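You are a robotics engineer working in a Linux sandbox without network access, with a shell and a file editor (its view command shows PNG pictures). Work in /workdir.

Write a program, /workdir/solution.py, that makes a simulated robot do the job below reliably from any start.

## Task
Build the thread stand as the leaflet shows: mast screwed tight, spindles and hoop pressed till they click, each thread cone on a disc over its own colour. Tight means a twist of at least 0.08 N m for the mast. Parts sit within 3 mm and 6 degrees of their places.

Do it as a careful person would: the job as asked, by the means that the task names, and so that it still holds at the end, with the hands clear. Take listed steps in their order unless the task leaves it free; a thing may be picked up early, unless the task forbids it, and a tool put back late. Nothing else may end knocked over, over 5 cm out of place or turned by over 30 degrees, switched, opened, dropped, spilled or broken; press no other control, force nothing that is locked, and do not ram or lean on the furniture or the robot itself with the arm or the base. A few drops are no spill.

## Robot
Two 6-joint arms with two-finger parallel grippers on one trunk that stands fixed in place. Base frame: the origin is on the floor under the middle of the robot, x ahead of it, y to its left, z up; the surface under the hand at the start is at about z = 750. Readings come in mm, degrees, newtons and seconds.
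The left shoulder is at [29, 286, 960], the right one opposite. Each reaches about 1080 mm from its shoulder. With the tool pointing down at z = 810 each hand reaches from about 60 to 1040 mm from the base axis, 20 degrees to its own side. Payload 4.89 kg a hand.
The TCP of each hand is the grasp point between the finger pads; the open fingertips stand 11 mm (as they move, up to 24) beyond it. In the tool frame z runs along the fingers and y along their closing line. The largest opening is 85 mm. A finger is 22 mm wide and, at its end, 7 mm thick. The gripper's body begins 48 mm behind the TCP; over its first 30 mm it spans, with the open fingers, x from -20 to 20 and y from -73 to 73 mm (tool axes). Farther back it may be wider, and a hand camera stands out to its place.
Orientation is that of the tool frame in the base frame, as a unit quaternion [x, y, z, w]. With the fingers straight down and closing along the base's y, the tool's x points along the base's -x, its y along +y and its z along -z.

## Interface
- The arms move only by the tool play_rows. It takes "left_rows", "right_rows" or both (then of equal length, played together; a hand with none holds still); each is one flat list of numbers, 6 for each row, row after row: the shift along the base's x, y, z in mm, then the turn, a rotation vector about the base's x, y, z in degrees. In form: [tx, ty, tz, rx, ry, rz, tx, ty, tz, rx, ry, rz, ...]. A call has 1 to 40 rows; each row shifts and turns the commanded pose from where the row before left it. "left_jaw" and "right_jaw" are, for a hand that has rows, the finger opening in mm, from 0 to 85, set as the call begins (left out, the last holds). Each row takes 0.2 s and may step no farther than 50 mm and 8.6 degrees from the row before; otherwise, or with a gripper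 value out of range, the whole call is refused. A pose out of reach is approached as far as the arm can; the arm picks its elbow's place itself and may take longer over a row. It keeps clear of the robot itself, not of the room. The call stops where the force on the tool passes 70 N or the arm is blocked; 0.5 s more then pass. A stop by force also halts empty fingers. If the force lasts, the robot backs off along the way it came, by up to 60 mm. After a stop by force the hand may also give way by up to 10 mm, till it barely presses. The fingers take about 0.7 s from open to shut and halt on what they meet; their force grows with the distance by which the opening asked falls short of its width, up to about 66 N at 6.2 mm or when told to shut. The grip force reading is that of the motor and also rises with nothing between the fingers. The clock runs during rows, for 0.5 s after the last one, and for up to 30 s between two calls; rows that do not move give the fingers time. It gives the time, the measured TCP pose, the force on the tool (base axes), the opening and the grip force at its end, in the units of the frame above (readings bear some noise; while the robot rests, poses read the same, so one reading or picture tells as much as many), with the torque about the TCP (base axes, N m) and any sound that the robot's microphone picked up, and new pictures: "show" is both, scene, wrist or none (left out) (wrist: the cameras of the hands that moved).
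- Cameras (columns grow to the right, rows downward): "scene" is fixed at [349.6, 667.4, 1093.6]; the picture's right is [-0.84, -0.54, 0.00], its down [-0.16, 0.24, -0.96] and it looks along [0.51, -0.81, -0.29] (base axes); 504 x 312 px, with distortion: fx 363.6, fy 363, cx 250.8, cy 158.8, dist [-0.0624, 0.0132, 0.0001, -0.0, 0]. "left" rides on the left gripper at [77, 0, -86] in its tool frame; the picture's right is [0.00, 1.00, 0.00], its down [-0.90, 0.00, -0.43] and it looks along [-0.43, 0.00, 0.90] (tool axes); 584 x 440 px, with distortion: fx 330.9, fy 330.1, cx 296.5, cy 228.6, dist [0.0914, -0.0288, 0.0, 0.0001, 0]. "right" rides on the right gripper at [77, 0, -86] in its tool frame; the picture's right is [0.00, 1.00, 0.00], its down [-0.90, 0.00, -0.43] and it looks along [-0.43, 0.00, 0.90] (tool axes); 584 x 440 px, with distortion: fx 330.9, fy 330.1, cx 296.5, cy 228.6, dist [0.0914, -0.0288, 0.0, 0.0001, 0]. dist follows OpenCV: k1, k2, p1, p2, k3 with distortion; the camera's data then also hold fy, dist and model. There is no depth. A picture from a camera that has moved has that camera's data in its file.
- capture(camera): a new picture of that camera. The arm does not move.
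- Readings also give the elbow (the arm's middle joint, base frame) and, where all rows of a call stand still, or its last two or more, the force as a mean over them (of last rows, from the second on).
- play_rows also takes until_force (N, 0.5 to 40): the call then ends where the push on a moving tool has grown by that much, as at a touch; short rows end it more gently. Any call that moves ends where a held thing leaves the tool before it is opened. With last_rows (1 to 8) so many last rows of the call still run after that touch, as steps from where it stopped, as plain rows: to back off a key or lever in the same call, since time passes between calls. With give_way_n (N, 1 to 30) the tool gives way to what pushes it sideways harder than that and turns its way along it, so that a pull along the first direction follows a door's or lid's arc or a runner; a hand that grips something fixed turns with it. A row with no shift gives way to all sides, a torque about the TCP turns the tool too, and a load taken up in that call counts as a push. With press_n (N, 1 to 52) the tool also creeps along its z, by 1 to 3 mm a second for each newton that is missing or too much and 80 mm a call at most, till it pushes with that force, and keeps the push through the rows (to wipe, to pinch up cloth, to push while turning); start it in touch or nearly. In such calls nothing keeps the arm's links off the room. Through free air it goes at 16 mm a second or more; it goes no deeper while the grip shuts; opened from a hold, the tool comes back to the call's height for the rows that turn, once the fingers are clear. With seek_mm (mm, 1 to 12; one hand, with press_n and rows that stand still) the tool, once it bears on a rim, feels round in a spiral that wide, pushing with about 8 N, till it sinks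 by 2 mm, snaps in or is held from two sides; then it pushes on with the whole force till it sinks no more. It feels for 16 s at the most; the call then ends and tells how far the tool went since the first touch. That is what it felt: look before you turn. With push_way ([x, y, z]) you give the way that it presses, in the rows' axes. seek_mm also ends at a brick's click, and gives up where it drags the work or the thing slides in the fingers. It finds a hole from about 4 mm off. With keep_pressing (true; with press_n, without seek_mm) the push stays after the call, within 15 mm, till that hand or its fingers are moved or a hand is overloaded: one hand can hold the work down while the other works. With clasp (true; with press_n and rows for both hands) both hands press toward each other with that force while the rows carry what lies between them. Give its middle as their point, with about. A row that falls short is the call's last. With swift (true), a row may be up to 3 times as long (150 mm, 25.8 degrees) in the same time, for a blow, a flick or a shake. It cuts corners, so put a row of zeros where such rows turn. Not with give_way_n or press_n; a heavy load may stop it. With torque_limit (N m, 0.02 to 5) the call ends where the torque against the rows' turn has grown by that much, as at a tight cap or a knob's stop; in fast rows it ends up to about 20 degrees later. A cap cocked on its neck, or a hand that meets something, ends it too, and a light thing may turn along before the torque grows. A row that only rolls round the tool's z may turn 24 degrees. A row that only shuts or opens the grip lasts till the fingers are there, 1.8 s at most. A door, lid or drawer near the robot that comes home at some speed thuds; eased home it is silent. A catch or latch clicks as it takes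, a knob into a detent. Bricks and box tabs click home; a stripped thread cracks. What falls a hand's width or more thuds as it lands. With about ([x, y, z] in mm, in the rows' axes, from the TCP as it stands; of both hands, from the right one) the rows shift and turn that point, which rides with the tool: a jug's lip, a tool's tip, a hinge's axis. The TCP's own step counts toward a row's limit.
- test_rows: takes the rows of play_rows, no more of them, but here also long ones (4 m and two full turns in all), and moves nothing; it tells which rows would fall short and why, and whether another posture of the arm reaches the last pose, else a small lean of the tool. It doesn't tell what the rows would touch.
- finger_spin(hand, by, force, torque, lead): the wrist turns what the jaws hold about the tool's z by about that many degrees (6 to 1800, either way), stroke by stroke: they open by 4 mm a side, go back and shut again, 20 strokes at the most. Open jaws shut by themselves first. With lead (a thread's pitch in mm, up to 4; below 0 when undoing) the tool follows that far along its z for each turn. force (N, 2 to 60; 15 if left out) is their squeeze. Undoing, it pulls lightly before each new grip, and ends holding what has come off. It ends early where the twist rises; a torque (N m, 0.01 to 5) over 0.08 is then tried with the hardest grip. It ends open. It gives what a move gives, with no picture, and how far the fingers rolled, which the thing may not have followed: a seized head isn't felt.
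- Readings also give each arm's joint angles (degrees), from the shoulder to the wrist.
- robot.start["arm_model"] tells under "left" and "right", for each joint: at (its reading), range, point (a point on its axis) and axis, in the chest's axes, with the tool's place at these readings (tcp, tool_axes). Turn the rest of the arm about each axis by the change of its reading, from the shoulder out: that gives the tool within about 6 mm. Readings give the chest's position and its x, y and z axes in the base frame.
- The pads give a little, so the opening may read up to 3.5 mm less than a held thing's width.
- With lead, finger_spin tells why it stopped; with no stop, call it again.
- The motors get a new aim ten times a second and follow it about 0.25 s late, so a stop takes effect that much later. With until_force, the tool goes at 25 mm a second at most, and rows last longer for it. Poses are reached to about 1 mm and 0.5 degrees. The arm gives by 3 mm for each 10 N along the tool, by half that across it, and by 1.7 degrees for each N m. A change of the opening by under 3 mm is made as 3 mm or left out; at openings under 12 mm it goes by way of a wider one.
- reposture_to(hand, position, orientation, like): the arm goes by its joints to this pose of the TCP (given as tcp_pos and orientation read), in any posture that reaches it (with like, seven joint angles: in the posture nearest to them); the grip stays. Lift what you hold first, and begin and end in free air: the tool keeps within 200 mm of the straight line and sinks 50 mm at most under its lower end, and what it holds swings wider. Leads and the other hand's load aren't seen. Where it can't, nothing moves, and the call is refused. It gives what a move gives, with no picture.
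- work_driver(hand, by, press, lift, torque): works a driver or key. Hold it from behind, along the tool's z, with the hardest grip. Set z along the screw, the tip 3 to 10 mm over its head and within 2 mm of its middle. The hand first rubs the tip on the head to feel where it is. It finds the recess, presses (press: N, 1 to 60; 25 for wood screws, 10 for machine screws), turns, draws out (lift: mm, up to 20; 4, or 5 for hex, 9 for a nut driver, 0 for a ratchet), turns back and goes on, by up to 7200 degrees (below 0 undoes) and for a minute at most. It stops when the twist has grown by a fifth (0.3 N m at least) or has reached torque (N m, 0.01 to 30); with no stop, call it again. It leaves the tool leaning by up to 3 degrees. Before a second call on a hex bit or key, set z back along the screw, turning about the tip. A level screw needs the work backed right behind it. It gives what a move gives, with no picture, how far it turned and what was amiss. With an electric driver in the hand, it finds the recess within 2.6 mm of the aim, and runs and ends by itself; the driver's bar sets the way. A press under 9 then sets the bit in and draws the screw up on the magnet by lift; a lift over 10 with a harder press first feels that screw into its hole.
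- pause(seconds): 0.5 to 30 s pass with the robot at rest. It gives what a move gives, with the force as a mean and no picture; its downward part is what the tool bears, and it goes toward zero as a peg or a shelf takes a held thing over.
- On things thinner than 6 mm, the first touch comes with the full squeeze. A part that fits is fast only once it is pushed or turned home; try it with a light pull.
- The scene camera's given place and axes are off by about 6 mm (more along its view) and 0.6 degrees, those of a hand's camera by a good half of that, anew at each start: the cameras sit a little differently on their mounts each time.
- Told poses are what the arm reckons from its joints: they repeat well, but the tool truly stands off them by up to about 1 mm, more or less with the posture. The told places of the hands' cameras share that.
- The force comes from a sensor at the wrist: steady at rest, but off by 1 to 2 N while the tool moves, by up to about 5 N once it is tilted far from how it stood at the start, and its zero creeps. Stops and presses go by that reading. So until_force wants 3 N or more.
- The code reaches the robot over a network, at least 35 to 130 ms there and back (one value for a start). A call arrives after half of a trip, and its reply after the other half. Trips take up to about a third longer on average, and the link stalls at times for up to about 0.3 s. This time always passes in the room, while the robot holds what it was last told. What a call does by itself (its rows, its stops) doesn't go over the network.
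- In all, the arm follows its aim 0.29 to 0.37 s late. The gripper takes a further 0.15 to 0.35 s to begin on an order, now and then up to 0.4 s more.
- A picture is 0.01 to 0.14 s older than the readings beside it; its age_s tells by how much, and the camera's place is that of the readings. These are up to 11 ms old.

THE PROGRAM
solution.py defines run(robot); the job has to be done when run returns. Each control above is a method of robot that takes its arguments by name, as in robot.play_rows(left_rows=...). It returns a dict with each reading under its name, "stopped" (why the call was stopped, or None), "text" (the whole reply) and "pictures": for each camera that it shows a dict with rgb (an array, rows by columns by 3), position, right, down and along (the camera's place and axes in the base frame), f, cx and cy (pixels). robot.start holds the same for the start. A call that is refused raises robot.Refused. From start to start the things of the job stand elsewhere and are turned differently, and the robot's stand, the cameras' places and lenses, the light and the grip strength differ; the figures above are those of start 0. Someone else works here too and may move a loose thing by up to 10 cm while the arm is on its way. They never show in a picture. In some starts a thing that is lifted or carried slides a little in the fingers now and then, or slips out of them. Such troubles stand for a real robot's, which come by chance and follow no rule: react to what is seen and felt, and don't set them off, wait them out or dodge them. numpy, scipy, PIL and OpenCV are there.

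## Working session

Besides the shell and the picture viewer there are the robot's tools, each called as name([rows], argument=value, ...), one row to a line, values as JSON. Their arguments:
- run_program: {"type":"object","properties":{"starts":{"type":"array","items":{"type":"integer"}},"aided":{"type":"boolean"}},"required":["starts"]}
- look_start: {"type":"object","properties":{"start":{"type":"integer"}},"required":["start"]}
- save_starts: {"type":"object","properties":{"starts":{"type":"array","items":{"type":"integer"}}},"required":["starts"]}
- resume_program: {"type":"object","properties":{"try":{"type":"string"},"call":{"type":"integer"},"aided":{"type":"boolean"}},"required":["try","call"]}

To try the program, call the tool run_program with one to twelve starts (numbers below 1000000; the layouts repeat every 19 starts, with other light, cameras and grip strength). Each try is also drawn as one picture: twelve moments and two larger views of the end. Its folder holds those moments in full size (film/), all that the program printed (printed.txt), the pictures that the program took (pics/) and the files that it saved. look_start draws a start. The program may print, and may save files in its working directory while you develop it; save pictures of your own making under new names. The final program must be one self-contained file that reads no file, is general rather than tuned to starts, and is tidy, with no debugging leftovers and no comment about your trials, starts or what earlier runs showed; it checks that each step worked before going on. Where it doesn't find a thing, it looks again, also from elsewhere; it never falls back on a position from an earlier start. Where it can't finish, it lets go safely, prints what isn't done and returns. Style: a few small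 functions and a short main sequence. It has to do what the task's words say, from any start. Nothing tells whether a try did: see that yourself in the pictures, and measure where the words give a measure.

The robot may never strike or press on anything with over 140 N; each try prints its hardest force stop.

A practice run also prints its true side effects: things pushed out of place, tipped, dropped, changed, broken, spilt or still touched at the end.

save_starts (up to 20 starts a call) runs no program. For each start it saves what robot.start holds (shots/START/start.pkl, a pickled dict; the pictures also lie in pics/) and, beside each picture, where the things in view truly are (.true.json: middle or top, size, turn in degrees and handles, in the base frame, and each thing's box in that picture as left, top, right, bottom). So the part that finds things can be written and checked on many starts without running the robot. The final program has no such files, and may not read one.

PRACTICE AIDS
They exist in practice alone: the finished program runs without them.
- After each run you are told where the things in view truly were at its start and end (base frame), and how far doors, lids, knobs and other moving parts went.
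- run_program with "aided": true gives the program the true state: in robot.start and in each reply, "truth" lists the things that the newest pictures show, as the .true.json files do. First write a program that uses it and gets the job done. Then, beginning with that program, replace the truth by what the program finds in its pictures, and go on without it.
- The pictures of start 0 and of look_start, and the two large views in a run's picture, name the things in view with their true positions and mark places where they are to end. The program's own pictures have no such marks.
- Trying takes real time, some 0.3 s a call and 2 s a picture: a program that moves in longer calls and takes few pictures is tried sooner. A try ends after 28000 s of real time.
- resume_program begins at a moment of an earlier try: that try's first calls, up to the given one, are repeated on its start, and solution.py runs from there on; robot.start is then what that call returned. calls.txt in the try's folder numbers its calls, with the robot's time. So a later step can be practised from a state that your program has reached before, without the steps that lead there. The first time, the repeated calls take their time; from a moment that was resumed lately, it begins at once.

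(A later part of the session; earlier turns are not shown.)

```bash
cd /workdir; cat src/f_job.py; cat dev/harness.py; ls dev runs
```

```text
# ---------------------------------------------------------------- knowing where things are

CAMERA, SIGHT = np.array([77, 0, -86]), unit(np.array([-.43, 0, .9]))
COUNTS = {MAST: 1, SPINDLE: 6, DISC: 6, CONE: 6, HOOP: 1}


class Work:
    """The arms, the base, the parts mounted on it (in its axes) and the loose parts."""

    def __init__(self, robot):
        self.arms = [Arm(robot, 'right'), Arm(robot, 'left')]
        self.base, self.mounted, self.loose = None, [], []

    def parts(self):
        return [part.carried(self.base.pose) for part in self.mounted] + self.loose

    def missing(self, shape):
        return COUNTS[shape] - sum(part.shape is shape for part in self.mounted + self.loose)

    def cloud(self, without=None):
        """Points on everything that a hand has to keep clear of."""
        if self.base is None:
            return np.zeros((1, 3))
        sockets = [self.base.points(circle(socket + 27 * UP, 10, 8)[0]) for socket in SOCKETS]
        return np.vstack(sockets + [part.cloud() for part in [self.base] + self.parts() if part is not without])

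    def park(self, arm):
        place = np.array([500, arm.shoulder[1], 1080])
        if np.linalg.norm(arm.pose[0] - place) > 10:
            arm.travel((place, pointing(0)), self.cloud())

    def use(self, arm):
        """Gets the other arm out of this one's way."""
        self.park(self.arms[arm is self.arms[0]])
        return arm

    def nearest_arm(self, place):
        return min(self.arms, key=lambda arm: np.linalg.norm(arm.shoulder - place))

    def view(self, arm, target, heading, pitch, distance):
        """A picture of a place from a heading, pitch degrees off the vertical."""
        tool = pointing(heading, pitch - 25.5)
        pose = arm.within_reach((target - tool.apply(CAMERA + distance * SIGHT), tool))
        self.use(arm).travel(pose, self.cloud(), jaw=85)
        return arm.look()


def seek_base(work, arm):
    """Looks for the base from one place after another; it keeps the turn that its colours give it."""
    like = work.base.rotation if work.base else Rot.identity()
    first = work.base.foot if work.base else np.array([780, 0, TABLE])
    for shift, heading in (((0, 0), 0), ((0, 120), 30), ((0, -120), -30), ((130, 0), 0), ((-130, 0), 0)):
        view = work.view(arm, first + [*shift, 0], heading, 28, 440)
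        base = find_base(view, like)
        if base and arm.colours is None:
            return base
        if base:
            for part in work.mounted:
                view.hide(part.carried(base.pose).cloud())
            return max((base.turned(angle) for angle in range(0, 360, 60)),
                       key=lambda base: (tint(patch_colours(base, [view])) * tint(arm.colours)).sum())
    raise Trouble('the base is nowhere to be seen')


def measure_base(work, arm):
    """Finds the base, and calibrates the arm's camera on it from all round."""
    for _ in range(3):
        base = seek_base(work, arm)
        views = [work.view(arm, base.foot + 10 * level(heading), heading, pitch, distance)
                 for heading, pitch, distance in ((-90, 25.5, 350), (-20, 45, 400), (20, 10, 330), (90, 25.5, 350))]
        base, mount = calibrate(base, views)
        if all(is_seen(base, [view]) for view in views):
            work.base, arm.mount, arm.colours = base, mount, patch_colours(base, views)
            return
    raise Trouble('the base cannot be measured')


def check_base(work, arm, view):
    """Fits the base anew in a picture; False if it is no longer where it was."""
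    for part in [part.carried(work.base.pose) for part in work.mounted] + ([arm.held] if arm.load else []):
        view.hide(part.cloud())
    base = refine(work.base, [view], freedom(3, 3, 1, 0, 0, 1))
    if is_seen(base, [view]):
        work.base = base
    return work.base is base


def search(work, shapes, first):
    """Looks at one place and then at others till all loose parts of these shapes are known."""
    others = [first[0] + [-130, 0, 0], first[0] + [130, 0, 0]]
    others += list(work.base.foot + grid([-110, 110], [-400, -200, 0, 200, 400], [0]))
    for centre in list(first) + sorted(others, key=lambda place: np.linalg.norm(place - first[0]))[:2]:
        if not any(work.missing(shape) for shape in shapes):
            return
        arm, target = work.nearest_arm(centre), np.array([centre[0] + 30, centre[1], 790])
        views = [work.view(arm, target, *way) for way in ((-45, 35, 370), (0, 18, 390), (45, 35, 370))]
        for shape in filter(work.missing, shapes):
            work.loose += find_parts(shape, views, centre, work.missing(shape), work.parts(), arm.colours)


# ---------------------------------------------------------------- taking and placing

TILTS = (0, 8, -8, 16, -16, 25, -25, 35, -35, 45, -45, 55, -55)
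PLAY = 16


def tool_for(part, held, angle=0):
    """The tool pose that brings a held part to where part is, turned about its axis by an angle."""
    tool = part.rotation * spin(angle) * held.rotation.inv()
    return part.foot - tool.apply(held.foot), tool


def awkwardness(arm, poses, opening, cloud, rise):
    """For each pose a cost that is infinite if it, or the way up from it, is out of reach or blocked."""
    places, tools = poses
    cost = np.abs(heading_of(tools)) / 60 + lean(-tools.apply(UP)) / 8
    able = arm.reaches(places, tools) & arm.reaches(places + rise * UP, tools)
    if able.any():
        room = arm.room(places[able], tools[able], opening, cloud)
        cost[able] += np.where(room > 1, 2 * np.maximum(12 - room, 0), np.inf)
    return np.where(able, cost, np.inf)


def best_grasp(arm, part, tilt, cloud):
    """The cost of the best grasp with the fingers tilted so much to the part's axis, and the part in that grasp."""
    shape = part.shape
    tools = swing(part.axis) * pointing(np.degrees(np.arctan2(*part.axis[1::-1])) + np.arange(0, 360, 15), tilt)
    fingers, tip = tools.apply(UP), fingertip(shape.width)
    grip = np.interp(lean(part.axis), [30, 70], [shape.grip, shape.height * .6])
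    places = part.foot + grip * part.axis - (tip - min(12, grip - 1)) * fingers
    tips = grid([-11, 11], [-shape.width / 2 - 9, shape.width / 2 + 9], [tip])
    sunk = part.cloud()[:, 2].min() + 1 - places[:, 2] - (tools.as_matrix()[:, 2] @ tips.T).min(1)
    shallow = np.maximum(sunk, 0) / np.maximum(-fingers[:, 2], .1)
    places -= shallow[:, None] * fingers
    cost = shallow + awkwardness(arm, (places, tools), shape.width + PLAY, cloud, 50)
    best = np.argmin(cost)
    return cost[best], part.carried(inverse((places[best], tools[best])))


def best_placing(arm, held, goal, cloud):
    """The cost of the best way to bring a held part to a goal, and the goal turned to suit it."""
    angles = np.arange(0., 360, held.shape.period)
    cost = awkwardness(arm, tool_for(goal, held, angles), held.shape.width + PLAY, cloud, held.shape.entry + 25)
    return cost.min(), angles[np.argmin(cost)]


def plan(work, part, goals):
    """The arm, the grasp and the goal that suit best to take a part to one of the goals, or None."""
    cloud, best = work.cloud(without=part), (np.inf, None)
    for tilt, arm in itertools.product(TILTS, work.arms):
        extra = abs(tilt) / 3 + 10 * (arm is not work.nearest_arm(part.foot))
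        cost, held = best_grasp(arm, part, tilt, cloud) if extra < best[0] else (np.inf, None)
        for goal in goals if cost + extra < best[0] else []:
            total = cost + extra + best_placing(arm, held, goal, cloud)[0]
            best = min(best, (total, (arm, held, goal)), key=lambda option: option[0])
    return best[1]


def recheck(part, view):
    """The part as a close picture shows it; it must still be about where it was."""
    part = refine(part, [view], freedom(3, 3, 0, 0, 0, 0), (7, 4, 2.5, 1.5))
    if not is_seen(part, [view]):
        raise Trouble(f'the {part.shape.name} is not where it was')
    return part


def take(work, arm, part, held):
    """Grips a loose part as planned and lifts it."""
    shape = part.shape
    work.use(arm).travel(backed(tool_for(part, held), 70), work.cloud(), jaw=shape.width + PLAY)
    work.loose.remove(part)
    part = recheck(part, arm.look())
    if arm.follow([backed(tool_for(part, held), 62), tool_for(part, held)], 4.5, until_force=5) and np.linalg.norm(arm.pose[0] - tool_for(part, held)[0]) > 3:
        raise Trouble(f'the fingers met something on their way to the {shape.name}')
    held = recheck(part, arm.look()).carried(inverse(arm.pose))
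    arm.jaw(0 if shape.width < 20 else shape.width - 10)
    if not -4 < arm.opening - shape.width < 3:
        raise Trouble(f'the fingers did not get hold of the {shape.name}')
    arm.load, arm.origin = held.moved(np.r_[0, -held.middle[1], 0, 0, 0, 0]), arm.pose
    arm.move(raised(arm.pose, 44), step=20)
    check_load(arm, arm.look())


def check_load(arm, view):
    """Measures how far the load has slid down in the fingers; False if it is not to be made out."""
    held, (x, y, _) = arm.held, arm.pose[1].as_matrix().T
    steps = grid(np.arange(-2, min(60, held.shape.height), .7), [-.7, 0, .7], [-.7, 0, .7])
    feet = held.foot + steps @ [-UP, x, y]
    match = likeness(lambda eye: held.shape.outline(feet, np.tile(held.axis, (len(feet), 1)), eye, ends=True), [view])
    best = np.argmax(match - .003 * steps[:, 0])
    arm.note = steps[best], match[best], match[steps[:, 0] < 2.5].max(), match[steps[:, 0] > 2.5].max()
    if match[best] > .3 and steps[best, 0] > 2.5:
        arm.load = held.moved(np.r_[-steps[best, 0] * UP, 0, 0, 0]).carried(inverse(arm.pose))
    return match[best] > .3


def hover(work, arm, seat):
    """Brings the load just over its seat, checks load and base, and gives the tool pose at which it will rest."""
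    shape = seat.shape
    for _ in range(4):
        goal = seat.moved(np.r_[shape.rest * UP, 0, 0, 0]).carried(work.base.pose)
        cost, angle = best_placing(arm, arm.load, goal, work.cloud())
        if cost == np.inf:
            raise Trouble(f'there is no room to put the {shape.name} on')
        arm.travel(raised(tool_for(goal, arm.load, angle), shape.entry - shape.rest + 20), work.cloud())
        view = arm.look()
        check_load(arm, view)
        if check_base(work, arm, view):
            return tool_for(seat.moved(np.r_[shape.rest * UP, 0, 0, 0]).carried(work.base.pose), arm.load, angle)
        raise Trouble('the base is not where it was')


def lower(arm, rest, is_home=lambda arm: True):
    """Lowers the load till it rests; where it meets a rim instead, it tries again a little to each side."""
    shape, unloaded = arm.load.shape, arm.read('ft_force')
    above = shape.entry - shape.rest
    for shift in np.vstack([np.zeros(3), circle(0, 1.3, 4)[0]]):
        aim = rest[0] + shift, rest[1]
        arm.move(raised(aim, above + 6), raised(aim, above + 5))
        for _ in range(3):
            arm.feel(raised(aim, -3), step=3 if above < 20 else 4.5)
            height = arm.pose[0][2] - rest[0][2]
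            if not 2.5 < height < above - 5:
                break
            arm.relax(unloaded)
            aim = np.r_[arm.pose[0][:2], rest[0][2]], rest[1]
        if height < (5 if shape is MAST else 3) and is_home(arm):
            return
        arm.move(raised(arm.pose, above + 6 - height))
    raise Trouble(f'the {shape.name} does not go on')


def let_go(arm, back=70):
    """Opens the fingers and draws them away."""
    opening, arm.load = (arm.load.shape.width if arm.load else arm.opening) + PLAY, None
    arm.jaw(opening)
    arm.move(arm.within_reach(backed(arm.pose, back)), step=20)


def press_home(work, arm, seat):
    """Presses on a part's top with shut fingers till it clicks."""
    part = seat.carried(work.base.pose)
    pusher = Part(seat.shape, [0, 0, fingertip(0) + seat.shape.height], pointing(0).inv())
    angles = np.arange(0., 360, 10)
    pose = tool_for(part, pusher, angles[np.argmin(awkwardness(arm, tool_for(part.moved(np.r_[5 * UP, 0, 0, 0]), pusher, angles), 0, work.cloud(), 30))])
    arm.travel(raised(pose, 25), work.cloud(), jaw=0)
    arm.feel(pose, step=3)
    clicked = arm.press(35) or arm.press(52)
    arm.move(raised(arm.pose, 30))
    if not clicked:
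        raise Trouble(f'the {seat.shape.name} does not click')


def thread_bites(arm):
    """Gives the mast a third of a turn and tries it with a light pull."""
    about = (arm.held.foot - arm.pose[0]).tolist()
    arm.play([[0, 0, -1, 0, 0, 0]] + [[0, 0, -.03, 0, 0, -8]] * 15 + [[0] * 6] * 2, about=about)
    start = arm.pose
    return arm.feel(raised(start, 7), step=1.5, force=9)


def screw_tight(work, arm, seat):
    """Takes the mast from straight above and turns it till it is tight."""
    upright = Part(MAST, [0, 0, 160], pointing(0).inv())
    pose = raised(tool_for(seat.carried(work.base.pose), upright, 0), 0)
    pose = np.r_[pose[0][:2], pose[0][2] + MAST.rest], pointing(0)
    arm.travel(raised(pose, 70), work.cloud(), jaw=MAST.width + PLAY)
    arm.feel(pose)
    for _ in range(6):
        arm.reply = arm.robot.finger_spin(hand=arm.side, by=1800, force=20, torque=.13, lead=1.25)
        if 'torque' in (arm.reply['stopped'] or ''):
            return let_go(arm)
        if arm.opening < 5:
            break
    raise Trouble('the mast does not get tight')


def mount(work, part, seat):
    """Takes a loose part and mounts it on a seat, which is given in the base's axes."""
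    shape = part.shape
    choice = plan(work, part, [seat.moved(np.r_[shape.rest * UP, 0, 0, 0]).carried(work.base.pose)])
    if choice is None:
        raise Trouble(f'there is no way to take the {shape.name}')
    arm = choice[0]
    take(work, arm, part, choice[1])
    rest = hover(work, arm, seat)
    unloaded = arm.read('ft_force')
    lower(arm, rest, *([thread_bites] if shape is MAST else []))
    arm.relax(unloaded)
    clicked = shape is SPINDLE and arm.press(.45 * float(arm.read('finger_force')))
    let_go(arm)
    work.mounted.append(seat)
    if shape is MAST:
        screw_tight(work, arm, seat)
    elif shape in (SPINDLE, HOOP) and not clicked:
        press_home(work, arm, seat)
    else:
        confirm(work, arm, seat)


def confirm(work, arm, seat):
    view = arm.look()
    is_seen(refine(seat.carried(work.base.pose), [view], freedom(1, 1, 1, 0, 0, 0)), [view])


def draw_base_near(work):
    """Slides the base toward the robot by its boss till both hands can work on it from straight above."""
    for _ in range(3):
        base = work.base
        way = max(base.foot[0] - arm.shoulder[0] - np.sqrt(800 ** 2 - (base.foot[1] - arm.shoulder[1]) ** 2) for arm in work.arms)
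        if way < 12:
            return
        arm = work.use(work.nearest_arm(base.foot))
        poses = [(base.foot + (41 + tilt / 5) * UP - tilt / 4 * level(-60 * arm.sign), pointing(-60 * arm.sign, tilt)) for tilt in range(0, 25, 4)]
        pose = next((pose for pose in poses if arm.reaches(*raised(pose, 20))), poses[-1])
        arm.travel(backed(pose, 70), work.cloud(), jaw=BASE.width + PLAY)
        if check_base(work, arm, arm.look()) and not arm.feel(pose):
            arm.jaw(BASE.width - 8)
            arm.move((pose[0] - [way, 0, 0], pose[1]), step=12)
            work.base = base.moved(np.r_[-way, 0, 0, 0, 0, 0])
        let_go(arm)
        work.base = seek_base(work, arm)


def seats(work):
    """The seats in the base's axes, in the leaflet's order. The hoop's spokes point at red and every second patch."""
    red = int(np.argmax(tint(work.arms[0].colours) @ [1, -1, -1]))
    ring = [Part(shape, socket + height * UP, colour=k if shape is CONE else None)
            for shape, height in ((SPINDLE, 16), (DISC, 31), (CONE, 41)) for k, socket in enumerate(SOCKETS)]
    return [Part(MAST, 28 * UP), *ring, Part(HOOP, 198 * UP, spin(60. * red))]


def recover(work, shape, place):
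    """Puts back what a hand still holds, and finds the loose parts of that shape anew."""
    for arm in work.arms:
        if arm.load:
            arm.move(raised(arm.pose, 30))
            arm.travel(raised(arm.origin, 50), work.cloud())
            arm.feel(raised(arm.origin, -2))
            place = arm.held.foot
        if arm.pose[0][2] < 1000:
            let_go(arm)
    work.loose = [part for part in work.loose if part.shape is not shape or np.linalg.norm(part.foot - place) > 150]
    search(work, [shape], [place])


def mount_next(work, todo):
    """Mounts one part of the shape whose turn it is, the most awkward one first; tries again if that goes wrong."""
    shape = todo[0].shape
    for _ in range(3):
        pairs = [(part, seat) for part in work.loose for seat in todo if part.shape is seat.shape is shape and part.colour == seat.colour]
        if not pairs:
            break
        part, seat = min(pairs, key=lambda pair: pair[0].foot[0] - 20 * lean(pair[0].axis))
        try:
            mount(work, part, seat)
            return todo.remove(seat)
        except Trouble as trouble:
            print(f'Trying again: {trouble}.')
            recover(work, shape, min((arm.pose[0] for arm in work.arms), key=lambda p: -p[0]) * [1, 1, 0] + TABLE * UP)
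    raise Trouble(f'no {shape.name} could be mounted')


def run(robot):
    work = Work(robot)
    for arm in work.arms:
        measure_base(work, arm)
    search(work, [DISC, CONE], [work.base.foot + [-60, 235, 0]])
    search(work, [MAST, SPINDLE, HOOP], [work.base.foot + [-60, -225, 0]])
    draw_base_near(work)
    todo = seats(work)
    while todo:
        mount_next(work, todo)
    for arm in work.arms:
        work.park(arm)
"""dev only: runs stand.py with a log of calls and of what the functions found"""
import sys, time, traceback, pickle, json, numpy as np
import stand as S
np.set_printoptions(precision=1,suppress=True,linewidth=200,floatmode='fixed')
LOG=open('log.txt','w'); STATE={'truth':[],'n':0,'t':0}
def say(*a): print(*a,file=LOG,flush=True)
def P(p):
    if p is None: return 'None'
    e=''
    T=[t for t in STATE['truth'] if p.shape.name in t['name'].split()[-1]]
    if T:
        c=p.middle if p.shape is not S.BASE else p.foot+[0,0,18]
        d=min((c-t['centre'] for t in T),key=np.linalg.norm); e=' err%s'%d
    return '%s%s%s l%.0f h%.0f%s'%(p.shape.name,'' if p.colour is None else p.colour,p.foot,S.lean(p.axis),S.heading_of(p.rotation*S.pointing(0)),e)
class Bot:
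    def __init__(s,r): s.r=r; s.start=r.start; s.Refused=r.Refused; STATE['truth']=r.start.get('truth',[]); STATE['last']=r.start
    def __getattr__(s,name):
        def call(**kw):
            r=out=getattr(s.r,name)(**kw); STATE['n']+=1
            if name=='capture': r={**STATE['last'],**r,'text':''}
            STATE['t']=r['clock']; STATE['last']=r
            if r.get('truth'): STATE['truth']=r['truth']
            h=kw.get('hand') or kw.get('camera') or ('left' if 'left_rows' in kw else 'right')
            if h=='scene': return r
            opts={k.split('_',1)[1] if k.startswith(h) else k:(len(v)//6 if k.endswith('rows') else round(v,1) if isinstance(v,float) else v) for k,v in kw.items() if k not in('hand','camera','about','push_way')}
            lines=[l[:120] for l in r['text'].split('\n') if l and not l.startswith(('left_','right_','chest','clock','truth','pictures','left joints','right joints')) and 'joints allow' not in l and 'stops so far' not in l]
            R=S.Rot.from_quat(r[h+'_orientation'])
            if name!='capture': say('  #%d t%.0f %s %s'%(STATE['n'],r['clock'],h[0],name[:4]),' '.join('%s=%s'%x for x in opts.items()),np.array(r[h+'_tcp_pos']),'h%.0f l%.0f'%(S.heading_of(R),S.lean(-R.apply(S.UP))),'F',np.array(r[h+'_ft_force']),'Mz',r[h+'_moment'][2],'w',r[h+'_grip_width'],r[h+'_finger_force'],lines or '')
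            if name=='capture':
                say('  #%d picture'%STATE['n']); json.dump({'tcp':r[h+'_tcp_pos'],'q':r[h+'_orientation'],'w':r[h+'_grip_width'],'truth':r.get('truth',[]),'mount':[a.mount.tolist() for a in STATE['work'].arms if a.side==h][0]},open('c%03d.json'%STATE['n'],'w'))
            return out
        return call
def spy(name,show):
    f=getattr(S,name,None)
    if f is None: return
    def g(*a,**k):
        t=time.process_time(); out=f(*a,**k); t=time.process_time()-t
        try: say(name,show(out,*a),'(%.1fs)'%t if t>.5 else '')
        except Exception as e: say(name,'?',repr(e))
        return out
    setattr(S,name,g)
def run(robot,main=None):
    W=S.Work.__init__
    def init(s,r): W(s,r); STATE['work']=s
    S.Work.__init__=init
    L=lambda p,vs:' m%.2f'%S.likeness(p.outline,vs)
    spy('find_base',lambda o,v,*a:P(o)+(L(o,[v]) if o else ''))
    spy('calibrate',lambda o,b,vs:P(o[0])+' '+str(np.round(o[1],2).tolist())+''.join(L(o[0],[v]) for v in vs))
    spy('find_parts',lambda o,sh,vs,c,n,*a:'%s %d/%d\n     '%(sh.name,len(o),n)+'\n     '.join(P(p)+L(p,vs) for p in o))
    spy('plan',lambda o,w,p,g:P(p)+' -> '+('None' if o is None else o[0].side+' held '+str(o[1].foot)+' t%.0f'%(180-S.lean(o[1].axis))))
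    spy('recheck',lambda o,p,v:P(o)+' d%s'%(o.foot-p.foot)[:2]+L(o,[v]))
    spy('check_load',lambda o,a,v:'%s %s m%.2f near%.2f far%.2f '%(o,*a.note)+P(a.held))
    spy('check_base',lambda o,w,a,v:str(o)+' '+P(w.base)+L(w.base,[v]))
    spy('hover',lambda o,*a:'rest %s'%o[0])
    spy('thread_bites',lambda o,*a:o)
    seen=S.is_seen
    def is_seen(p,vs):
        o=seen(p,vs)
        if sys._getframe(1).f_code.co_name in('confirm',) or (not o and sys._getframe(1).f_code.co_name in('recheck','check_base','<genexpr>')): say('is_seen',o,P(p),L(p,vs))
        return o
    S.is_seen=is_seen
    def loud(*a):
        say('PRINT',*a); print('t%.0f'%STATE['t'],*a)
    S.print=loud
    t=time.time()
    try: (main or S.run)(Bot(robot))
    except Exception: say(traceback.format_exc()); print(traceback.format_exc()[-300:])
    say('END real %.0f cpu %.0f sim %.0f'%(time.time()-t,time.process_time(),STATE['t']))
dev:
__pycache__
arm0.py
build.sh
fit0.py
harness.py
lg
m1.py
m2.py
m3.py
m4.py
m5.py
mock.py
py
sheet.py
stand.py
t1.py
t2.py
tr
tv.py
vt.py

runs:
002_start1
003_start0
004_start0
005_start0
006_start0
007_start0
008_start0
009_start0
010_start20
010_start21
010_start23
010_start26
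010_start32
010_start37
011_start19
011_start22
011_start25
012_start19
012_start22
012_start25
013_start19
013_start22
013_start25
013_start27
013_start28
013_start30
014_start39
014_start40
014_start41
014_start42
014_start43
014_start45
014_start47
014_start51
```

View /workdir/start0/pics/000_scene.png

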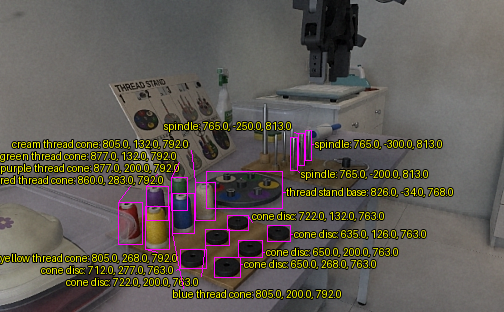

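```bash
cd /workdir; cat dev/tv.py; cat dev/mock.py; cat dev/tr dev/lg dev/py; ls shots | head -30; ls runs/014_start39 | head -20; ls runs/014_start39/pics | head -8; ls start*
```

```text
import sys; sys.path.insert(0,'/workdir/dev')
import json, glob, time, os, numpy as np, cv2
import stand as S
from stand import *
np.set_printoptions(precision=2,suppress=True,linewidth=170)
def pic(path):
    d=json.load(open(path+'.json')); d['rgb']=cv2.imread(path+'.png')[:,:,::-1].copy()
    for k in ('position','right','down','along'): d[k]=np.array(d[k])
    return d
def cap(run,n,mount=None):
    """the view of capture call n of a run"""
    run=glob.glob('/workdir/runs/'+run+'*')[0] if not run.startswith('/') else run
    cs=sorted(glob.glob(run+'/c[0-9]*.json'),key=lambda f:int(os.path.basename(f)[1:-5])); ps=sorted([p for p in glob.glob(run+'/pics/*.png') if not os.path.basename(p).startswith('000')],key=lambda f:int(os.path.basename(f).split('_')[0]))
    f=run+'/c%03d.json'%n; c=json.load(open(f)); d=pic(ps[cs.index(f)][:-4]); pose=(np.array(c['tcp']),Rot.from_quat(c['q']))
    v=View(d,pose,min(max(c['w'],0),85),np.array(c['mount']) if mount is None else mount); v.pose=pose; v.truth=c['truth']; v.w=c['w']
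    return v
def draw(v,parts=(),sc=2,box=None,mask=False,crop=None):
    im=np.clip(v.image*1.25,0,255)
    if mask: im[v.free<.5]=im[v.free<.5]*.7+[70,0,0]
    im=cv2.resize(im.astype(np.uint8),None,fx=sc,fy=sc,interpolation=cv2.INTER_CUBIC); U=[]
    for p in parts:
        P,T,s=p.outline(v.eye) if hasattr(p,'outline') else p
        uv=(v.project(P[s])+.5)*sc-.5; U.append(uv)
        for q in uv:
            if np.abs(q).max()<1e4: cv2.circle(im,(int(round(q[0]*8)),int(round(q[1]*8))),8,(0,255,255),-1,cv2.LINE_AA,3)
    if crop: x0,y0,x1,y1=[int(c*sc) for c in crop]; return im[y0:y1,x0:x1]
    if box and U:
        uv=np.vstack(U); lo=np.maximum(uv.min(0)-box,0).astype(int); hi=np.maximum(uv.max(0)+box,lo+2).astype(int); im=im[lo[1]:hi[1],lo[0]:hi[0]]
    return im
def tile(ims,cols=None):
    cols=cols or len(ims); h=max(i.shape[0] for i in ims); w=max(i.shape[1] for i in ims)
    ims=[cv2.copyMakeBorder(i,0,h-i.shape[0],0,w-i.shape[1],0) if i.size else np.zeros((h,w,3),np.uint8) for i in ims]
    while len(ims)%cols: ims.append(np.zeros_like(ims[0]))
    return np.vstack([np.hstack(ims[i:i+cols]) for i in range(0,len(ims),cols)])
def save(im,n='a'): cv2.imwrite('/workdir/tmp/%s.png'%n,np.ascontiguousarray(im[:,:,::-1]))
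"""dev only: a kinematic stand-in for the robot, to catch plain errors offline. usage: mock.py layout [drop-at-nth-carry] [seed]"""
import sys,os,json,pickle,glob; sys.path.insert(0,'/workdir/dev')
lay=int(sys.argv[1]); DROP=int(sys.argv[2]) if len(sys.argv)>2 else -1; SEED=int(sys.argv[3]) if len(sys.argv)>3 else 0
os.makedirs('/workdir/tmp/m%d_%d_%d'%(lay,DROP,SEED),exist_ok=True); os.chdir('/workdir/tmp/m%d_%d_%d'%(lay,DROP,SEED))
import numpy as np, cv2, harness; cv2.setNumThreads(1)
from stand import *
rng=np.random.default_rng(SEED)
NAMES=['green','cream','red','blue','purple','yellow']; COL=[(45,110,55),(200,190,165),(165,40,40),(35,80,165),(100,45,135),(190,160,35)]
class Mock:
    class Refused(Exception): pass
    def __init__(s):
        st=pickle.load(open('/workdir/shots/%d/start.pkl'%lay,'rb')); T={}
        for f in glob.glob('/workdir/shots/%d/pics/*.true.json'%lay):
            d=json.load(open(f)); d=d if isinstance(d,list) else [v for v in d.values() if isinstance(v,list)][0]
            for t in d: T[t['name'],tuple(t['centre'])]=t
        s.parts=[]
        for t in T.values():
            c=np.array(t['centre'])
            if 'base' in t['name']: s.base=Part(BASE,[*c[:2],750],spin(t['yaw']))
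            elif 'spindle' in t['name']: s.parts+=[Part(SPINDLE,[c[0]+d,c[1],762]) for d in (0,55)]
            else:
                sh=DISC if 'disc' in t['name'] else CONE; ax=UP
                if t['tilt']: ax=turn(t['tilt']*level((185. if t['tilt']>80 else 170. if sh is CONE or c[1]>250 else 0.)+(180 if t['tilt']>80 else 0))).apply(UP)
                s.parts.append(Part(sh,c-ax*sh.height/2,swing(ax),None if sh is DISC else NAMES.index(t['name'].split()[0])))
        m=np.mean([p.foot for p in s.parts if p.shape is SPINDLE],0); l=np.median([p.foot for p in s.parts if p.shape in(DISC,CONE)],0)
        s.parts+=[Part(MAST,[m[0]+92.5,m[1],758]),Part(HOOP,[m[0]-150+rng.uniform(-20,20),m[1]+rng.uniform(-80,85),758],spin(rng.uniform(0,120)))]
        s.trays=[(m[0]-200,m[0]+125,m[1]-95,m[1]+95),(l[0]-150,l[0]+150,l[1]-100,l[1]+100)]
        s.p={h:np.array(st[h+'_tcp_pos'],float) for h in('left','right')}; s.R={h:Rot.from_quat(st[h+'_orientation']) for h in s.p}; s.w={h:85. for h in s.p}; s.ask=dict(s.w)
        s.held={h:None for h in s.p}; s.t=0; s.on=[]; s.carries=0; s.st=st; s.minroom=99
        s.start={**st,**s.reply()}; s.arm={h:Arm(s,h) for h in s.p}
    def all(s): return s.parts+[p.carried(s.base.pose) for p in s.on]+[p.carried((s.p[h],s.R[h])) for h,p in s.held.items() if p and p.shape is not BASE]
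    def reply(s,stopped=None,text=''):
        r={'clock':s.t,'stopped':stopped,'text':text+('stopped: '+stopped if stopped else '')}
        for h in s.p: r.update({h+'_tcp_pos':s.p[h].round(1).tolist(),h+'_orientation':s.R[h].as_quat().tolist(),h+'_ft_force':[0,0,0],h+'_moment':[0,0,0],h+'_grip_width':s.w[h],h+'_finger_force':50. if s.held[h] else 0})
        return r
    def seat(s,p):
        l=p.carried(inverse(s.base.pose)); z={MAST:36,HOOP:199.5,SPINDLE:22,DISC:31,CONE:41}.get(p.shape)
        for c in ([np.zeros(3)] if p.shape in(MAST,HOOP) else SOCKETS):
            if np.hypot(*(l.foot-c)[:2])<2.5 and lean(l.axis)<8: return Part(p.shape,c+z*UP,spin(heading_of(l.rotation*pointing(0))),p.colour)
    def floor(s,p):
        return 764.5 if np.hypot(*(p.middle-s.base.foot)[:2])<100 else 758 if any(a<p.middle[0]<b and c<p.middle[1]<d for a,b,c,d in s.trays) else 750
    def jaw(s,h,w):
        pose=s.p[h],s.R[h]; s.ask[h]=w
        if s.held[h] and w>s.w[h]:
            p=s.held[h].carried(pose); s.held[h]=None
            if p.shape is BASE: s.base=Part(BASE,[*p.foot[:2],750],spin(heading_of(p.rotation*pointing(0))))
            elif s.seat(p): s.on.append(s.seat(p))
            else: s.parts.append(p.moved(np.r_[0,0,s.floor(p)-p.cloud()[:,2].min(),0,0,0]) if p.shape is not SPINDLE or lean(p.axis)>20 else p); harness.say('MOCK set down',harness.P(p))
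        elif not s.held[h] and w<s.w[h]:
            for p in s.parts+[s.base]:
                l=p.carried(inverse(pose)); q=l.points(np.outer(np.arange(15 if p is s.base else 0,p.shape.height+.1),UP))
                ok=(np.abs(q[:,0])<11)&(np.abs(q[:,1])<s.w[h]/2)&(q[:,2]<fingertip(p.shape.width))&(q[:,2]>-12)
                if ok.sum()>2 and w<p.shape.width<s.w[h]:
                    s.held[h]=l.moved(np.r_[0,-q[ok,1].mean(),0,0,0,0]); s.w[h]=float(p.shape.width)
                    if p is not s.base: s.parts.remove(p); s.carries+=1; s.dropat=rng.uniform(1,6)+s.t if s.carries==DROP else 1e9
                    return
        if not s.held[h]: s.w[h]=w
    def play_rows(s,until_force=None,press_n=None,about=None,push_way=None,torque_limit=None,**kw):
        h='left' if 'left_rows' in kw else 'right'; rows=np.reshape(kw[h+'_rows'],(-1,6))
        if len(rows)>40 or np.linalg.norm(rows[:,:3],axis=1).max()>50 or np.linalg.norm(rows[:,3:],axis=1).max()>8.6: raise s.Refused('rows')
        if h+'_jaw' in kw: s.jaw(h,kw[h+'_jaw'])
        s.t+=.5
        if press_n: return s.reply(text='heard: snap' if press_n>25 else '')
        a=None if about is None else s.R[h].inv().apply(about)
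        for r in rows:
            s.t+=.2; R=turn(r[3:])*s.R[h]; p=s.p[h]+r[:3]
            if a is not None: p=p+s.R[h].apply(a)-R.apply(a)
            st=np.linalg.norm(s.arm[h].wrist(p,R)[0]-s.arm[h].shoulder)
            if st>815: return s.reply('out of reach')
            c=s.held[h] and s.held[h].carried((p,R))
            if c and c.shape is not BASE and until_force:
                low=(s.seat(c).foot[2]+750-c.foot[2]) if s.seat(c) else s.floor(c)-c.cloud()[:,2].min()
                if r[2]<0 and low>0: s.p[h]=p+low*UP; return s.reply('touch')
                if r[2]>0 and c.shape is MAST and s.seat(c): return s.reply('touch')
            s.p[h],s.R[h]=p,R
            if c and c.shape is BASE: s.base=c
            if c and c.shape is not BASE and s.t>s.dropat and not s.seat(c):
                s.held[h]=None; s.w[h]=s.ask[h]; ax=UP if c.shape in(DISC,HOOP) else level(rng.uniform(0,360))
                q=Part(c.shape,c.middle-ax*c.shape.height/2+[*rng.normal(0,25,2),0],swing(ax),c.colour); q=q.moved(np.r_[0,0,s.floor(q)-q.cloud()[:,2].min(),0,0,0]); s.parts.append(q)
                harness.say('MOCK dropped',harness.P(q),q.axis); return s.reply('the held thing left the tool')
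            cl=np.vstack([x.cloud() for x in s.parts+[q.carried(s.base.pose) for q in s.on]])
            room=s.arm[h].room(p[None],Rot.concatenate([R]),s.w[h],cl)[0]
            if room<1.5 and s.w[h]>0: harness.say('MOCK room',room)
        return s.reply()
    def finger_spin(s,hand,**kw):
        s.on=[p if p.shape is not MAST else Part(MAST,28*UP) for p in s.on]; s.w[hand]=24.; return s.reply('the twist at the wrist rose to the torque asked for')
    def capture(s,camera):
        h=camera; R=s.R[h]; al=unit(np.array([-.43,0,.903])); ax=R.apply([[0,1,0],np.cross(al,[0,1,0]),al]); eye=s.p[h]+R.apply([77,0,-86])
        im=np.zeros((880,1168,3),np.uint8); im[:]=(125,120,140)
        def poly(P,c):
            q=(P-eye)@ax.T
            if q[:,2].min()>10: cv2.fillConvexPoly(im,cv2.convexHull(np.int32(((q[:,:2]/q[:,2:]*331+[292,220]+.5)*2-.5)*16)),c,cv2.LINE_8,4)
        for a,b,c,d in s.trays:
            for x,y in grid(np.linspace(a,b,6)[:-1],np.linspace(c,d,6)[:-1]): poly(grid([x,x+(b-a)/5],[y,y+(d-c)/5],[758]),(160,125,80))
        def solid(p,cols):
            pr=p.shape.profile; segs=list(enumerate(zip(pr,pr[1:]))); hh=(eye-p.foot)@p.axis
            for k,((z0,r0),(z1,r1)) in sorted(segs,key=lambda e:-abs((e[1][0][0]+e[1][1][0])/2-hh)):
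                if z1-z0<.5: continue
                A,B=(p.points(circle(z*UP,r,48)[0]) for z,r in((z0,r0),(z1,r1))); c=np.array(cols[min(k,len(cols)-1)],float)
                poly(np.vstack([A,B]),(c*.8).tolist()); poly(B if hh>z1 else A if hh<z0 else A[:1],c.tolist())
                if p.shape is BASE and k==0:
                    for (P,_),c in zip(PATCHES,COL): poly(p.points(P),c)
            if p.shape in(DISC,CONE) and hh>p.shape.height: poly(p.points(circle(p.shape.height*UP,4.7,24)[0]),(10,10,10))
        solid(s.base,[(60,66,72),0,(150,150,150)])
        for p in sorted(s.all(),key=lambda p:(p.shape is not DISC,-np.linalg.norm(p.middle-eye))):
            if p.shape is HOOP:
                I,O=(p.points(circle(4.2*UP,r,48)[0]) for r in(62.2,65.4))
                for k in range(48): poly(np.array([I[k],I[k-1],O[k],O[k-1]]),(190,190,190))
                for a in(0.,120.,240.): poly(p.points(spin(a).apply(grid([10,63],[-1.8,1.8],[4.2]))),(190,190,190))
            solid(p,{DISC:[(45,45,48)],HOOP:[(45,45,48)],CONE:[(200,200,200),0,COL[p.colour or 0],COL[p.colour or 0],(200,200,200)]}.get(p.shape,[(115,110,105)]))
        for b in hand_boxes(s.w[h])[:8]: poly(s.p[h]+R.apply(corners(b)),(30,30,30))
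        im=np.clip(cv2.resize(im,(584,440),interpolation=cv2.INTER_AREA)+rng.normal(0,2,(440,584,3)),0,255).astype(np.uint8)
        if os.environ.get('PICS'): cv2.imwrite('%03d.png'%(harness.STATE['n']+1),im[:,:,::-1])
        return {'pictures':{h:dict(rgb=im,position=eye+ax.T@[1,-2,4],right=ax[0],down=ax[1],along=ax[2],f=331,fy=331,cx=292,cy=220,dist=np.zeros(5))}}
m=Mock(); n=len(m.parts); harness.run(m)
ok=len(m.on)==20 and all(np.linalg.norm(p.foot[:2]-SOCKETS[p.colour][:2])<1 for p in m.on if p.shape is CONE)
print('layout',lay,DROP,SEED,'parts',n,'mounted',len(m.on),'OK' if ok else 'FAIL','sim %.0f'%m.t,'tight',sum('MOCK room' in l for l in open('log.txt')))
#!/usr/bin/env python3
# tr RUN [nth trouble] [before] [after]
import sys,re
L=open('/workdir/runs/%s/log.txt'%sys.argv[1]).read().split('\n'); a=[int(x) for x in sys.argv[2:]]+[0,7,0][len(sys.argv)-2:]
L=[l for l in L]
k=[i for i,l in enumerate(L) if l.startswith('PRINT')][a[0]]
print('==',sys.argv[1])
for l in L[max(k-a[1],0):k+1+a[2]]:
    l=re.sub(r' +',' ',l).replace(' play ',' ').replace('the force on the tool changed by as much as was asked','touch').replace('until_force','uf').replace(' (left hand)','').replace(' (right hand)','')
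    l=re.sub(r'; the commanded.*','',l); l=re.sub(r' Mz \S+','',l).replace('[ ','[')
    if l.endswith('picture'): print(l.split()[0],end=' '); continue
    print(l[:190])
#!/bin/sh
# lg RUN from-pattern count
awk -v p="$2" -v n="${3:-30}" '!f && $0 ~ p {f=1} f && n-->0' /workdir/runs/$1/log.txt | sed "s/; the commanded pose is now the measured one//; s/ play / /; s/  */ /g" | cut -c1-${4:-170}
#!/bin/sh
export OMP_NUM_THREADS=1
PYTHONPATH=$PYTHONPATH:/workdir/dev exec python3 "$@"
0
1
10
11
12
13
14
15
16
17
18
2
3
4
5
6
7
8
9
c003.json
c005.json
c007.json
c009.json
c011.json
c014.json
c016.json
c018.json
c020.json
c022.json
c024.json
c026.json
c028.json
c031.json
c033.json
c035.json
c037.json
c039.json
c042.json
c044.json
000_left.json
000_left.png
000_right.json
000_right.png
000_scene.json
000_scene.png
004_right.json
004_right.png
pics
```

```bash
cd /workdir; dev/lg 014_start40 'plan mast' 42 190; dev/tr 014_start47 0 28 0
```

```text
plan mast[ 785.3 -301.3 758.0] l0 h0 -> right held [ 0.0 -0.0 138.4] t0 
 #45 t126 r rows=17 jaw=31.6 [ 786.3 -301.5 966.6] h-3 l0 F [-0.1 -0.7 0.0] Mz 0.01 w 31.5 0.1 
 #46 picture
recheck mast[ 784.4 -301.0 758.0] l0 h0 d[-0.9 0.2] m0.63 
 #47 t131 r until_force=5 rows=20 [ 784.3 -301.1 897.1] h-3 l0 F [ 0.1 0.1 -0.3] Mz 0.01 w 31.5 0.0 
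 #48 picture
recheck mast[ 784.0 -300.8 758.0] l0 h0 d[-0.4 0.2] m0.63 
 #49 t134 r rows=6 jaw=0.0 [ 784.3 -301.0 897.2] h-3 l0 F [0.0 0.2 0.0] Mz 0.01 w 15.9 34.0 
 #50 t135 r rows=5 [ 784.5 -301.1 941.1] h-3 l0 F [ 0.2 -0.2 -1.7] Mz -0.01 w 15.9 33.7 
 #51 picture
check_load True [-0.6 0.7 -0.7] m0.57 near0.57 far0.19 mast[ 784.2 -301.2 802.0] l0 h1 
 #52 t139 r rows=12 [671.3 -97.7 944.5] h-5 l0 F [ 0.8 0.0 -0.9] Mz 0.0 w 15.9 34.1 
 #53 picture
check_load True [-0.6 0.7 -0.7] m0.49 near0.49 far0.18 mast[671.0 -97.2 805.4] l0 h-1 
check_base True base[671.2 -98.2 749.1] l0 h-1 err[ 0.2 -1.2 -0.9] m0.85 
hover rest [671.5 -98.1 924.2] 
 #54 t141 r rows=6 [671.8 -98.8 929.1] h-5 l0 F [ 0.3 -0.1 -1.3] Mz 0.01 w 15.9 33.7 
 #55 t143 r until_force=5 rows=5 [671.7 -97.7 921.4] h-4 l0 F [ 0.2 -0.1 -1.2] Mz 0.02 w 15.9 33.5 
 #56 t147 r rows=18 [671.9 -99.6 920.1] h-124 l1 F [ 0.2 -0.4 -1.4] Mz 0.0 w 15.9 33.8 
 #57 t149 r until_force=9 rows=7 [672.0 -99.6 927.5] h-124 l1 F [ 0.1 0.0 -1.4] Mz -0.01 w 15.9 33.8 
thread_bites False 
 #58 t150 r rows=3 [672.0 -99.5 936.4] h-124 l1 F [ 0.4 -0.2 -1.5] Mz -0.01 w 15.9 33.8 
 #59 t155 r rows=21 [671.3 -98.3 928.3] h-4 l0 F [ 0.1 -0.4 -1.3] Mz 0.01 w 15.9 33.7 
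 #60 t157 r until_force=5 rows=5 [673.6 -97.6 921.7] h-4 l0 F [ 0.2 0.0 -0.8] Mz 0.01 w 15.9 33.6 
 #61 t161 r rows=18 [671.6 -99.0 920.3] h-124 l0 F [ 0.3 -0.3 -1.1] Mz -0.01 w 15.9 34.1 
 #62 t163 r until_force=9 rows=7 [671.4 -99.1 927.7] h-124 l0 F [ 0.2 -0.6 -1.8] Mz 0.0 w 15.9 33.9 
thread_bites False 
 #63 t165 r rows=3 [671.7 -99.1 935.9] h-124 l0 F [-0.1 -0.2 -1.5] Mz -0.03 w 15.9 33.5 
 #64 t170 r rows=21 [672.0 -97.2 928.2] h-5 l0 F [ 0.4 -0.7 -1.0] Mz 0.01 w 15.9 33.7 
 #65 t171 r until_force=5 rows=5 [672.2 -97.1 922.1] h-5 l0 F [-0.1 -0.1 -0.8] Mz 0.0 w 15.9 33.8 
 #66 t176 r rows=18 [671.0 -96.5 920.6] h-124 l0 F [ 0.1 -0.8 -0.5] Mz 0.0 w 15.9 34.0 
 #67 t178 r until_force=9 rows=7 [670.9 -96.5 928.0] h-124 l0 F [ 0.2 -0.3 -1.2] Mz -0.01 w 15.9 33.8 
thread_bites False 
 #68 t179 r rows=3 [670.7 -96.2 935.6] h-124 l0 F [ 0.5 -0.9 -0.8] Mz -0.01 w 15.9 33.4 
 #69 t184 r rows=20 [670.6 -97.6 929.1] h-5 l0 F [ 0.4 -0.3 -0.9] Mz 0.0 w 15.9 33.4 
 #70 t186 r until_force=5 rows=5 [670.9 -98.4 921.4] h-4 l0 F [ 0.4 0.0 -0.7] Mz 0.0 w 15.9 34.2 
 #71 t190 r rows=18 [670.7 -99.2 919.7] h-124 l0 F [ 0.6 -0.1 -1.4] Mz 0.0 w 15.9 33.9 
 #72 t192 r until_force=9 rows=7 [670.4 -99.4 926.7] h-124 l0 F [ 0.2 -0.1 -1.3] Mz -0.01 w 15.9 33.8 
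thread_bites False 
 #73 t193 r rows=3 [670.2 -99.2 935.6] h-124 l0 F [ 0.2 0.0 -0.9] Mz -0.02 w 15.9 33.8 
 #74 t198 r rows=21 [671.3 -99.7 930.4] h-5 l0 F [ 0.3 -0.8 -1.1] Mz 0.0 w 15.9 33.8 
 #75 t200 r until_force=5 rows=6 [671.4 -99.7 920.6] h-4 l0 F [ 0.6 -0.1 -0.5] Mz 0.01 w 15.9 33.9 
== 014_start47
recheck spindle[813.6 -199.6 762.0] l0 h0 err[-1.4 0.4 0.0] d[-0.2 0.5] m0.60 
 #71 t334 r uf=5 rows=20 [813.7 -200.1 850.3] h43 l0 F [-0.4 -0.2 -0.2] w 23.7 0.1 
#72 recheck spindle[813.6 -199.2 762.0] l0 h0 err[-1.4 0.8 0.0] d[0.0 0.4] m0.67 
 #73 t337 r rows=6 jaw=0.0 [813.7 -200.2 850.2] h43 l0 F [-0.1 -0.3 0.1] w 8.0 42.0 
 #74 t339 r rows=5 [813.3 -199.6 894.4] h43 l0 F [-0.5 -0.1 -0.3] w 8.0 41.9 
#75 check_load True [-1.3 0.7 0.7] m0.43 near0.43 far0.41 spindle[813.7 -199.2 806.1] l0 h0 err[-0.3 -0.2 0.1] 
 #76 t344 r rows=21 [788.4 51.3 885.7] h76 l0 F [0.0 0.0 0.3] w 8.0 42.2 
#77 check_load False [-0.6 -0.7 0.7] m0.25 near0.25 far0.33 spindle[788.6 51.2 797.4] l0 h33 err[0.5 -0.4 -0.6] 
check_base True base[734.2 16.3 750.0] l0 h33 err[-1.8 0.3 0.0] m0.82 
hover rest [787.7 50.8 860.3] 
 #78 t346 r rows=6 [787.3 50.4 869.9] h77 l0 F [-0.7 0.2 0.9] w 8.0 41.9 
 #79 t347 r uf=5 rows=7 [787.2 50.3 869.9] h77 l0 F [-0.6 0.2 1.4] w 8.0 41.8 ['stopped in row 3: touch
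 #80 t349 r rows=3 [787.1 50.4 870.8] h77 l0 F [-0.1 0.3 0.4] w 8.0 42.1 
 #81 t350 r rows=6 [788.7 50.8 871.0] h76 l0 F [-0.5 -0.8 0.3] w 8.0 41.6 
 #82 t352 r uf=5 rows=7 [788.6 50.7 869.9] h76 l0 F [0.2 0.1 0.9] w 8.0 41.8 ['stopped in row 3: touch
 #83 t353 r rows=3 [788.7 50.8 870.9] h76 l0 F [-0.1 -0.7 0.4] w 8.0 41.2 
 #84 t355 r rows=6 [788.0 52.3 870.7] h76 l0 F [0.2 -0.2 0.1] w 8.0 41.7 
 #85 t356 r uf=5 rows=7 [787.9 52.4 870.0] h76 l0 F [-0.3 -0.3 1.0] w 8.0 41.8 ['stopped in row 3: touch
 #86 t358 r rows=3 [787.9 52.3 870.8] h76 l0 F [0.1 -0.2 0.4] w 8.0 41.3 
 #87 t359 r rows=6 [786.3 50.9 870.3] h77 l1 F [-0.8 0.2 0.5] w 8.0 41.8 
 #88 t361 r uf=5 rows=7 [786.1 51.1 869.8] h77 l1 F [-0.2 -0.2 0.6] w 8.0 41.5 ['stopped in row 3: touch
 #89 t362 r rows=3 [786.2 50.8 871.2] h77 l1 F [0.1 -0.3 -0.2] w 8.0 42.6 
 #90 t364 r rows=6 [787.8 49.8 870.1] h77 l0 F [-0.8 0.0 0.0] w 8.0 41.7 
 #91 t365 r uf=5 rows=7 [787.9 49.8 869.6] h77 l0 F [-0.1 -0.2 1.1] w 8.0 41.3 ['stopped in row 3: touch
 #92 t366 r rows=3 [788.0 49.8 871.2] h77 l0 F [-0.2 0.0 0.2] w 8.0 42.2 
PRINT Trying again: the spindle does not go on.
```

```bash
cd /workdir; for s in 39 41 42 43 45 51; do grep -c PRINT runs/014_start$s/log.txt; grep PRINT runs/014_start$s/log.txt | cut -c1-120; done; ls runs/014_start39/film; cat shots/7/pics/000_left.true.json | head -c 900
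```

```text
3
PRINT Trying again: the fingers met something on their way to the cone.
PRINT Trying again: the fingers met something on their way to the cone.
PRINT Trying again: the fingers met something on their way to the cone.
4
PRINT Trying again: the disc slipped out of the fingers.
PRINT Trying again: the fingers met something on their way to the cone.
PRINT Trying again: the fingers met something on their way to the cone.
PRINT Trying again: the fingers met something on their way to the cone.
4
PRINT Trying again: the fingers met something on their way to the disc.
PRINT Trying again: the fingers met something on their way to the disc.
PRINT Trying again: the fingers met something on their way to the disc.
PRINT Trying again: the disc is not where it was.
3
PRINT Trying again: the disc is not where it was.
PRINT Trying again: the fingers met something on their way to the disc.
PRINT Trying again: the disc is not where it was.
3
PRINT Trying again: the mast is not where it was.
PRINT Trying again: the mast is not where it was.
PRINT Trying again: the fingers met something on their way to the mast.
3
PRINT Trying again: the cone is not where it was.
PRINT Trying again: the fingers met something on their way to the cone.
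PRINT Trying again: the fingers met something on their way to the cone.
00_0s.png
01_19s.png
02_58s.png
03_84s.png
04_122s.png
05_267s.png
06_343s.png
07_403s.png
08_503s.png
09_592s.png
10_738s.png
11_842s.png
{"time_s": 0.0, "things": [{"name": "thread stand base", "centre": [787.0, 30.0, 768.0], "size": [200.0, 200.0, 36.0], "yaw": -92.0, "tilt": 0, "foot_top_z": [750.0, 786.0], "box": [104, 261, 238, 369]}, {"name": "cone disc", "centre": [600.0, 318.0, 763.0], "size": [42.0, 42.0, 10.0], "yaw": -90.0, "tilt": 0, "foot_top_z": [758.0, 768.0], "box": [349, 193, 382, 225]}, {"name": "purple thread cone", "centre": [815.0, 251.0, 792.0], "size": [42.0, 40.0, 69.0], "yaw": -157.0, "tilt": 0, "foot_top_z": [758.0, 827.0], "box": [300, 325, 326, 370]}, {"name": "cone disc", "centre": [600.0, 250.0, 763.0], "size": [42.0, 42.0, 10.0], "yaw": -90.0, "tilt": 0, "foot_top_z": [758.0, 768.0], "box": [299, 193, 330, 225]}, {"name": "yellow thread cone", "centre": [747.0, 374.0, 790.0], "size": [42.0, 40.0, 69.0], "yaw": 69.0, "tilt": 38, "foot_top_z": [746.0, 833.0], "box": [371, 286, 405, 327]}, {"nam
```

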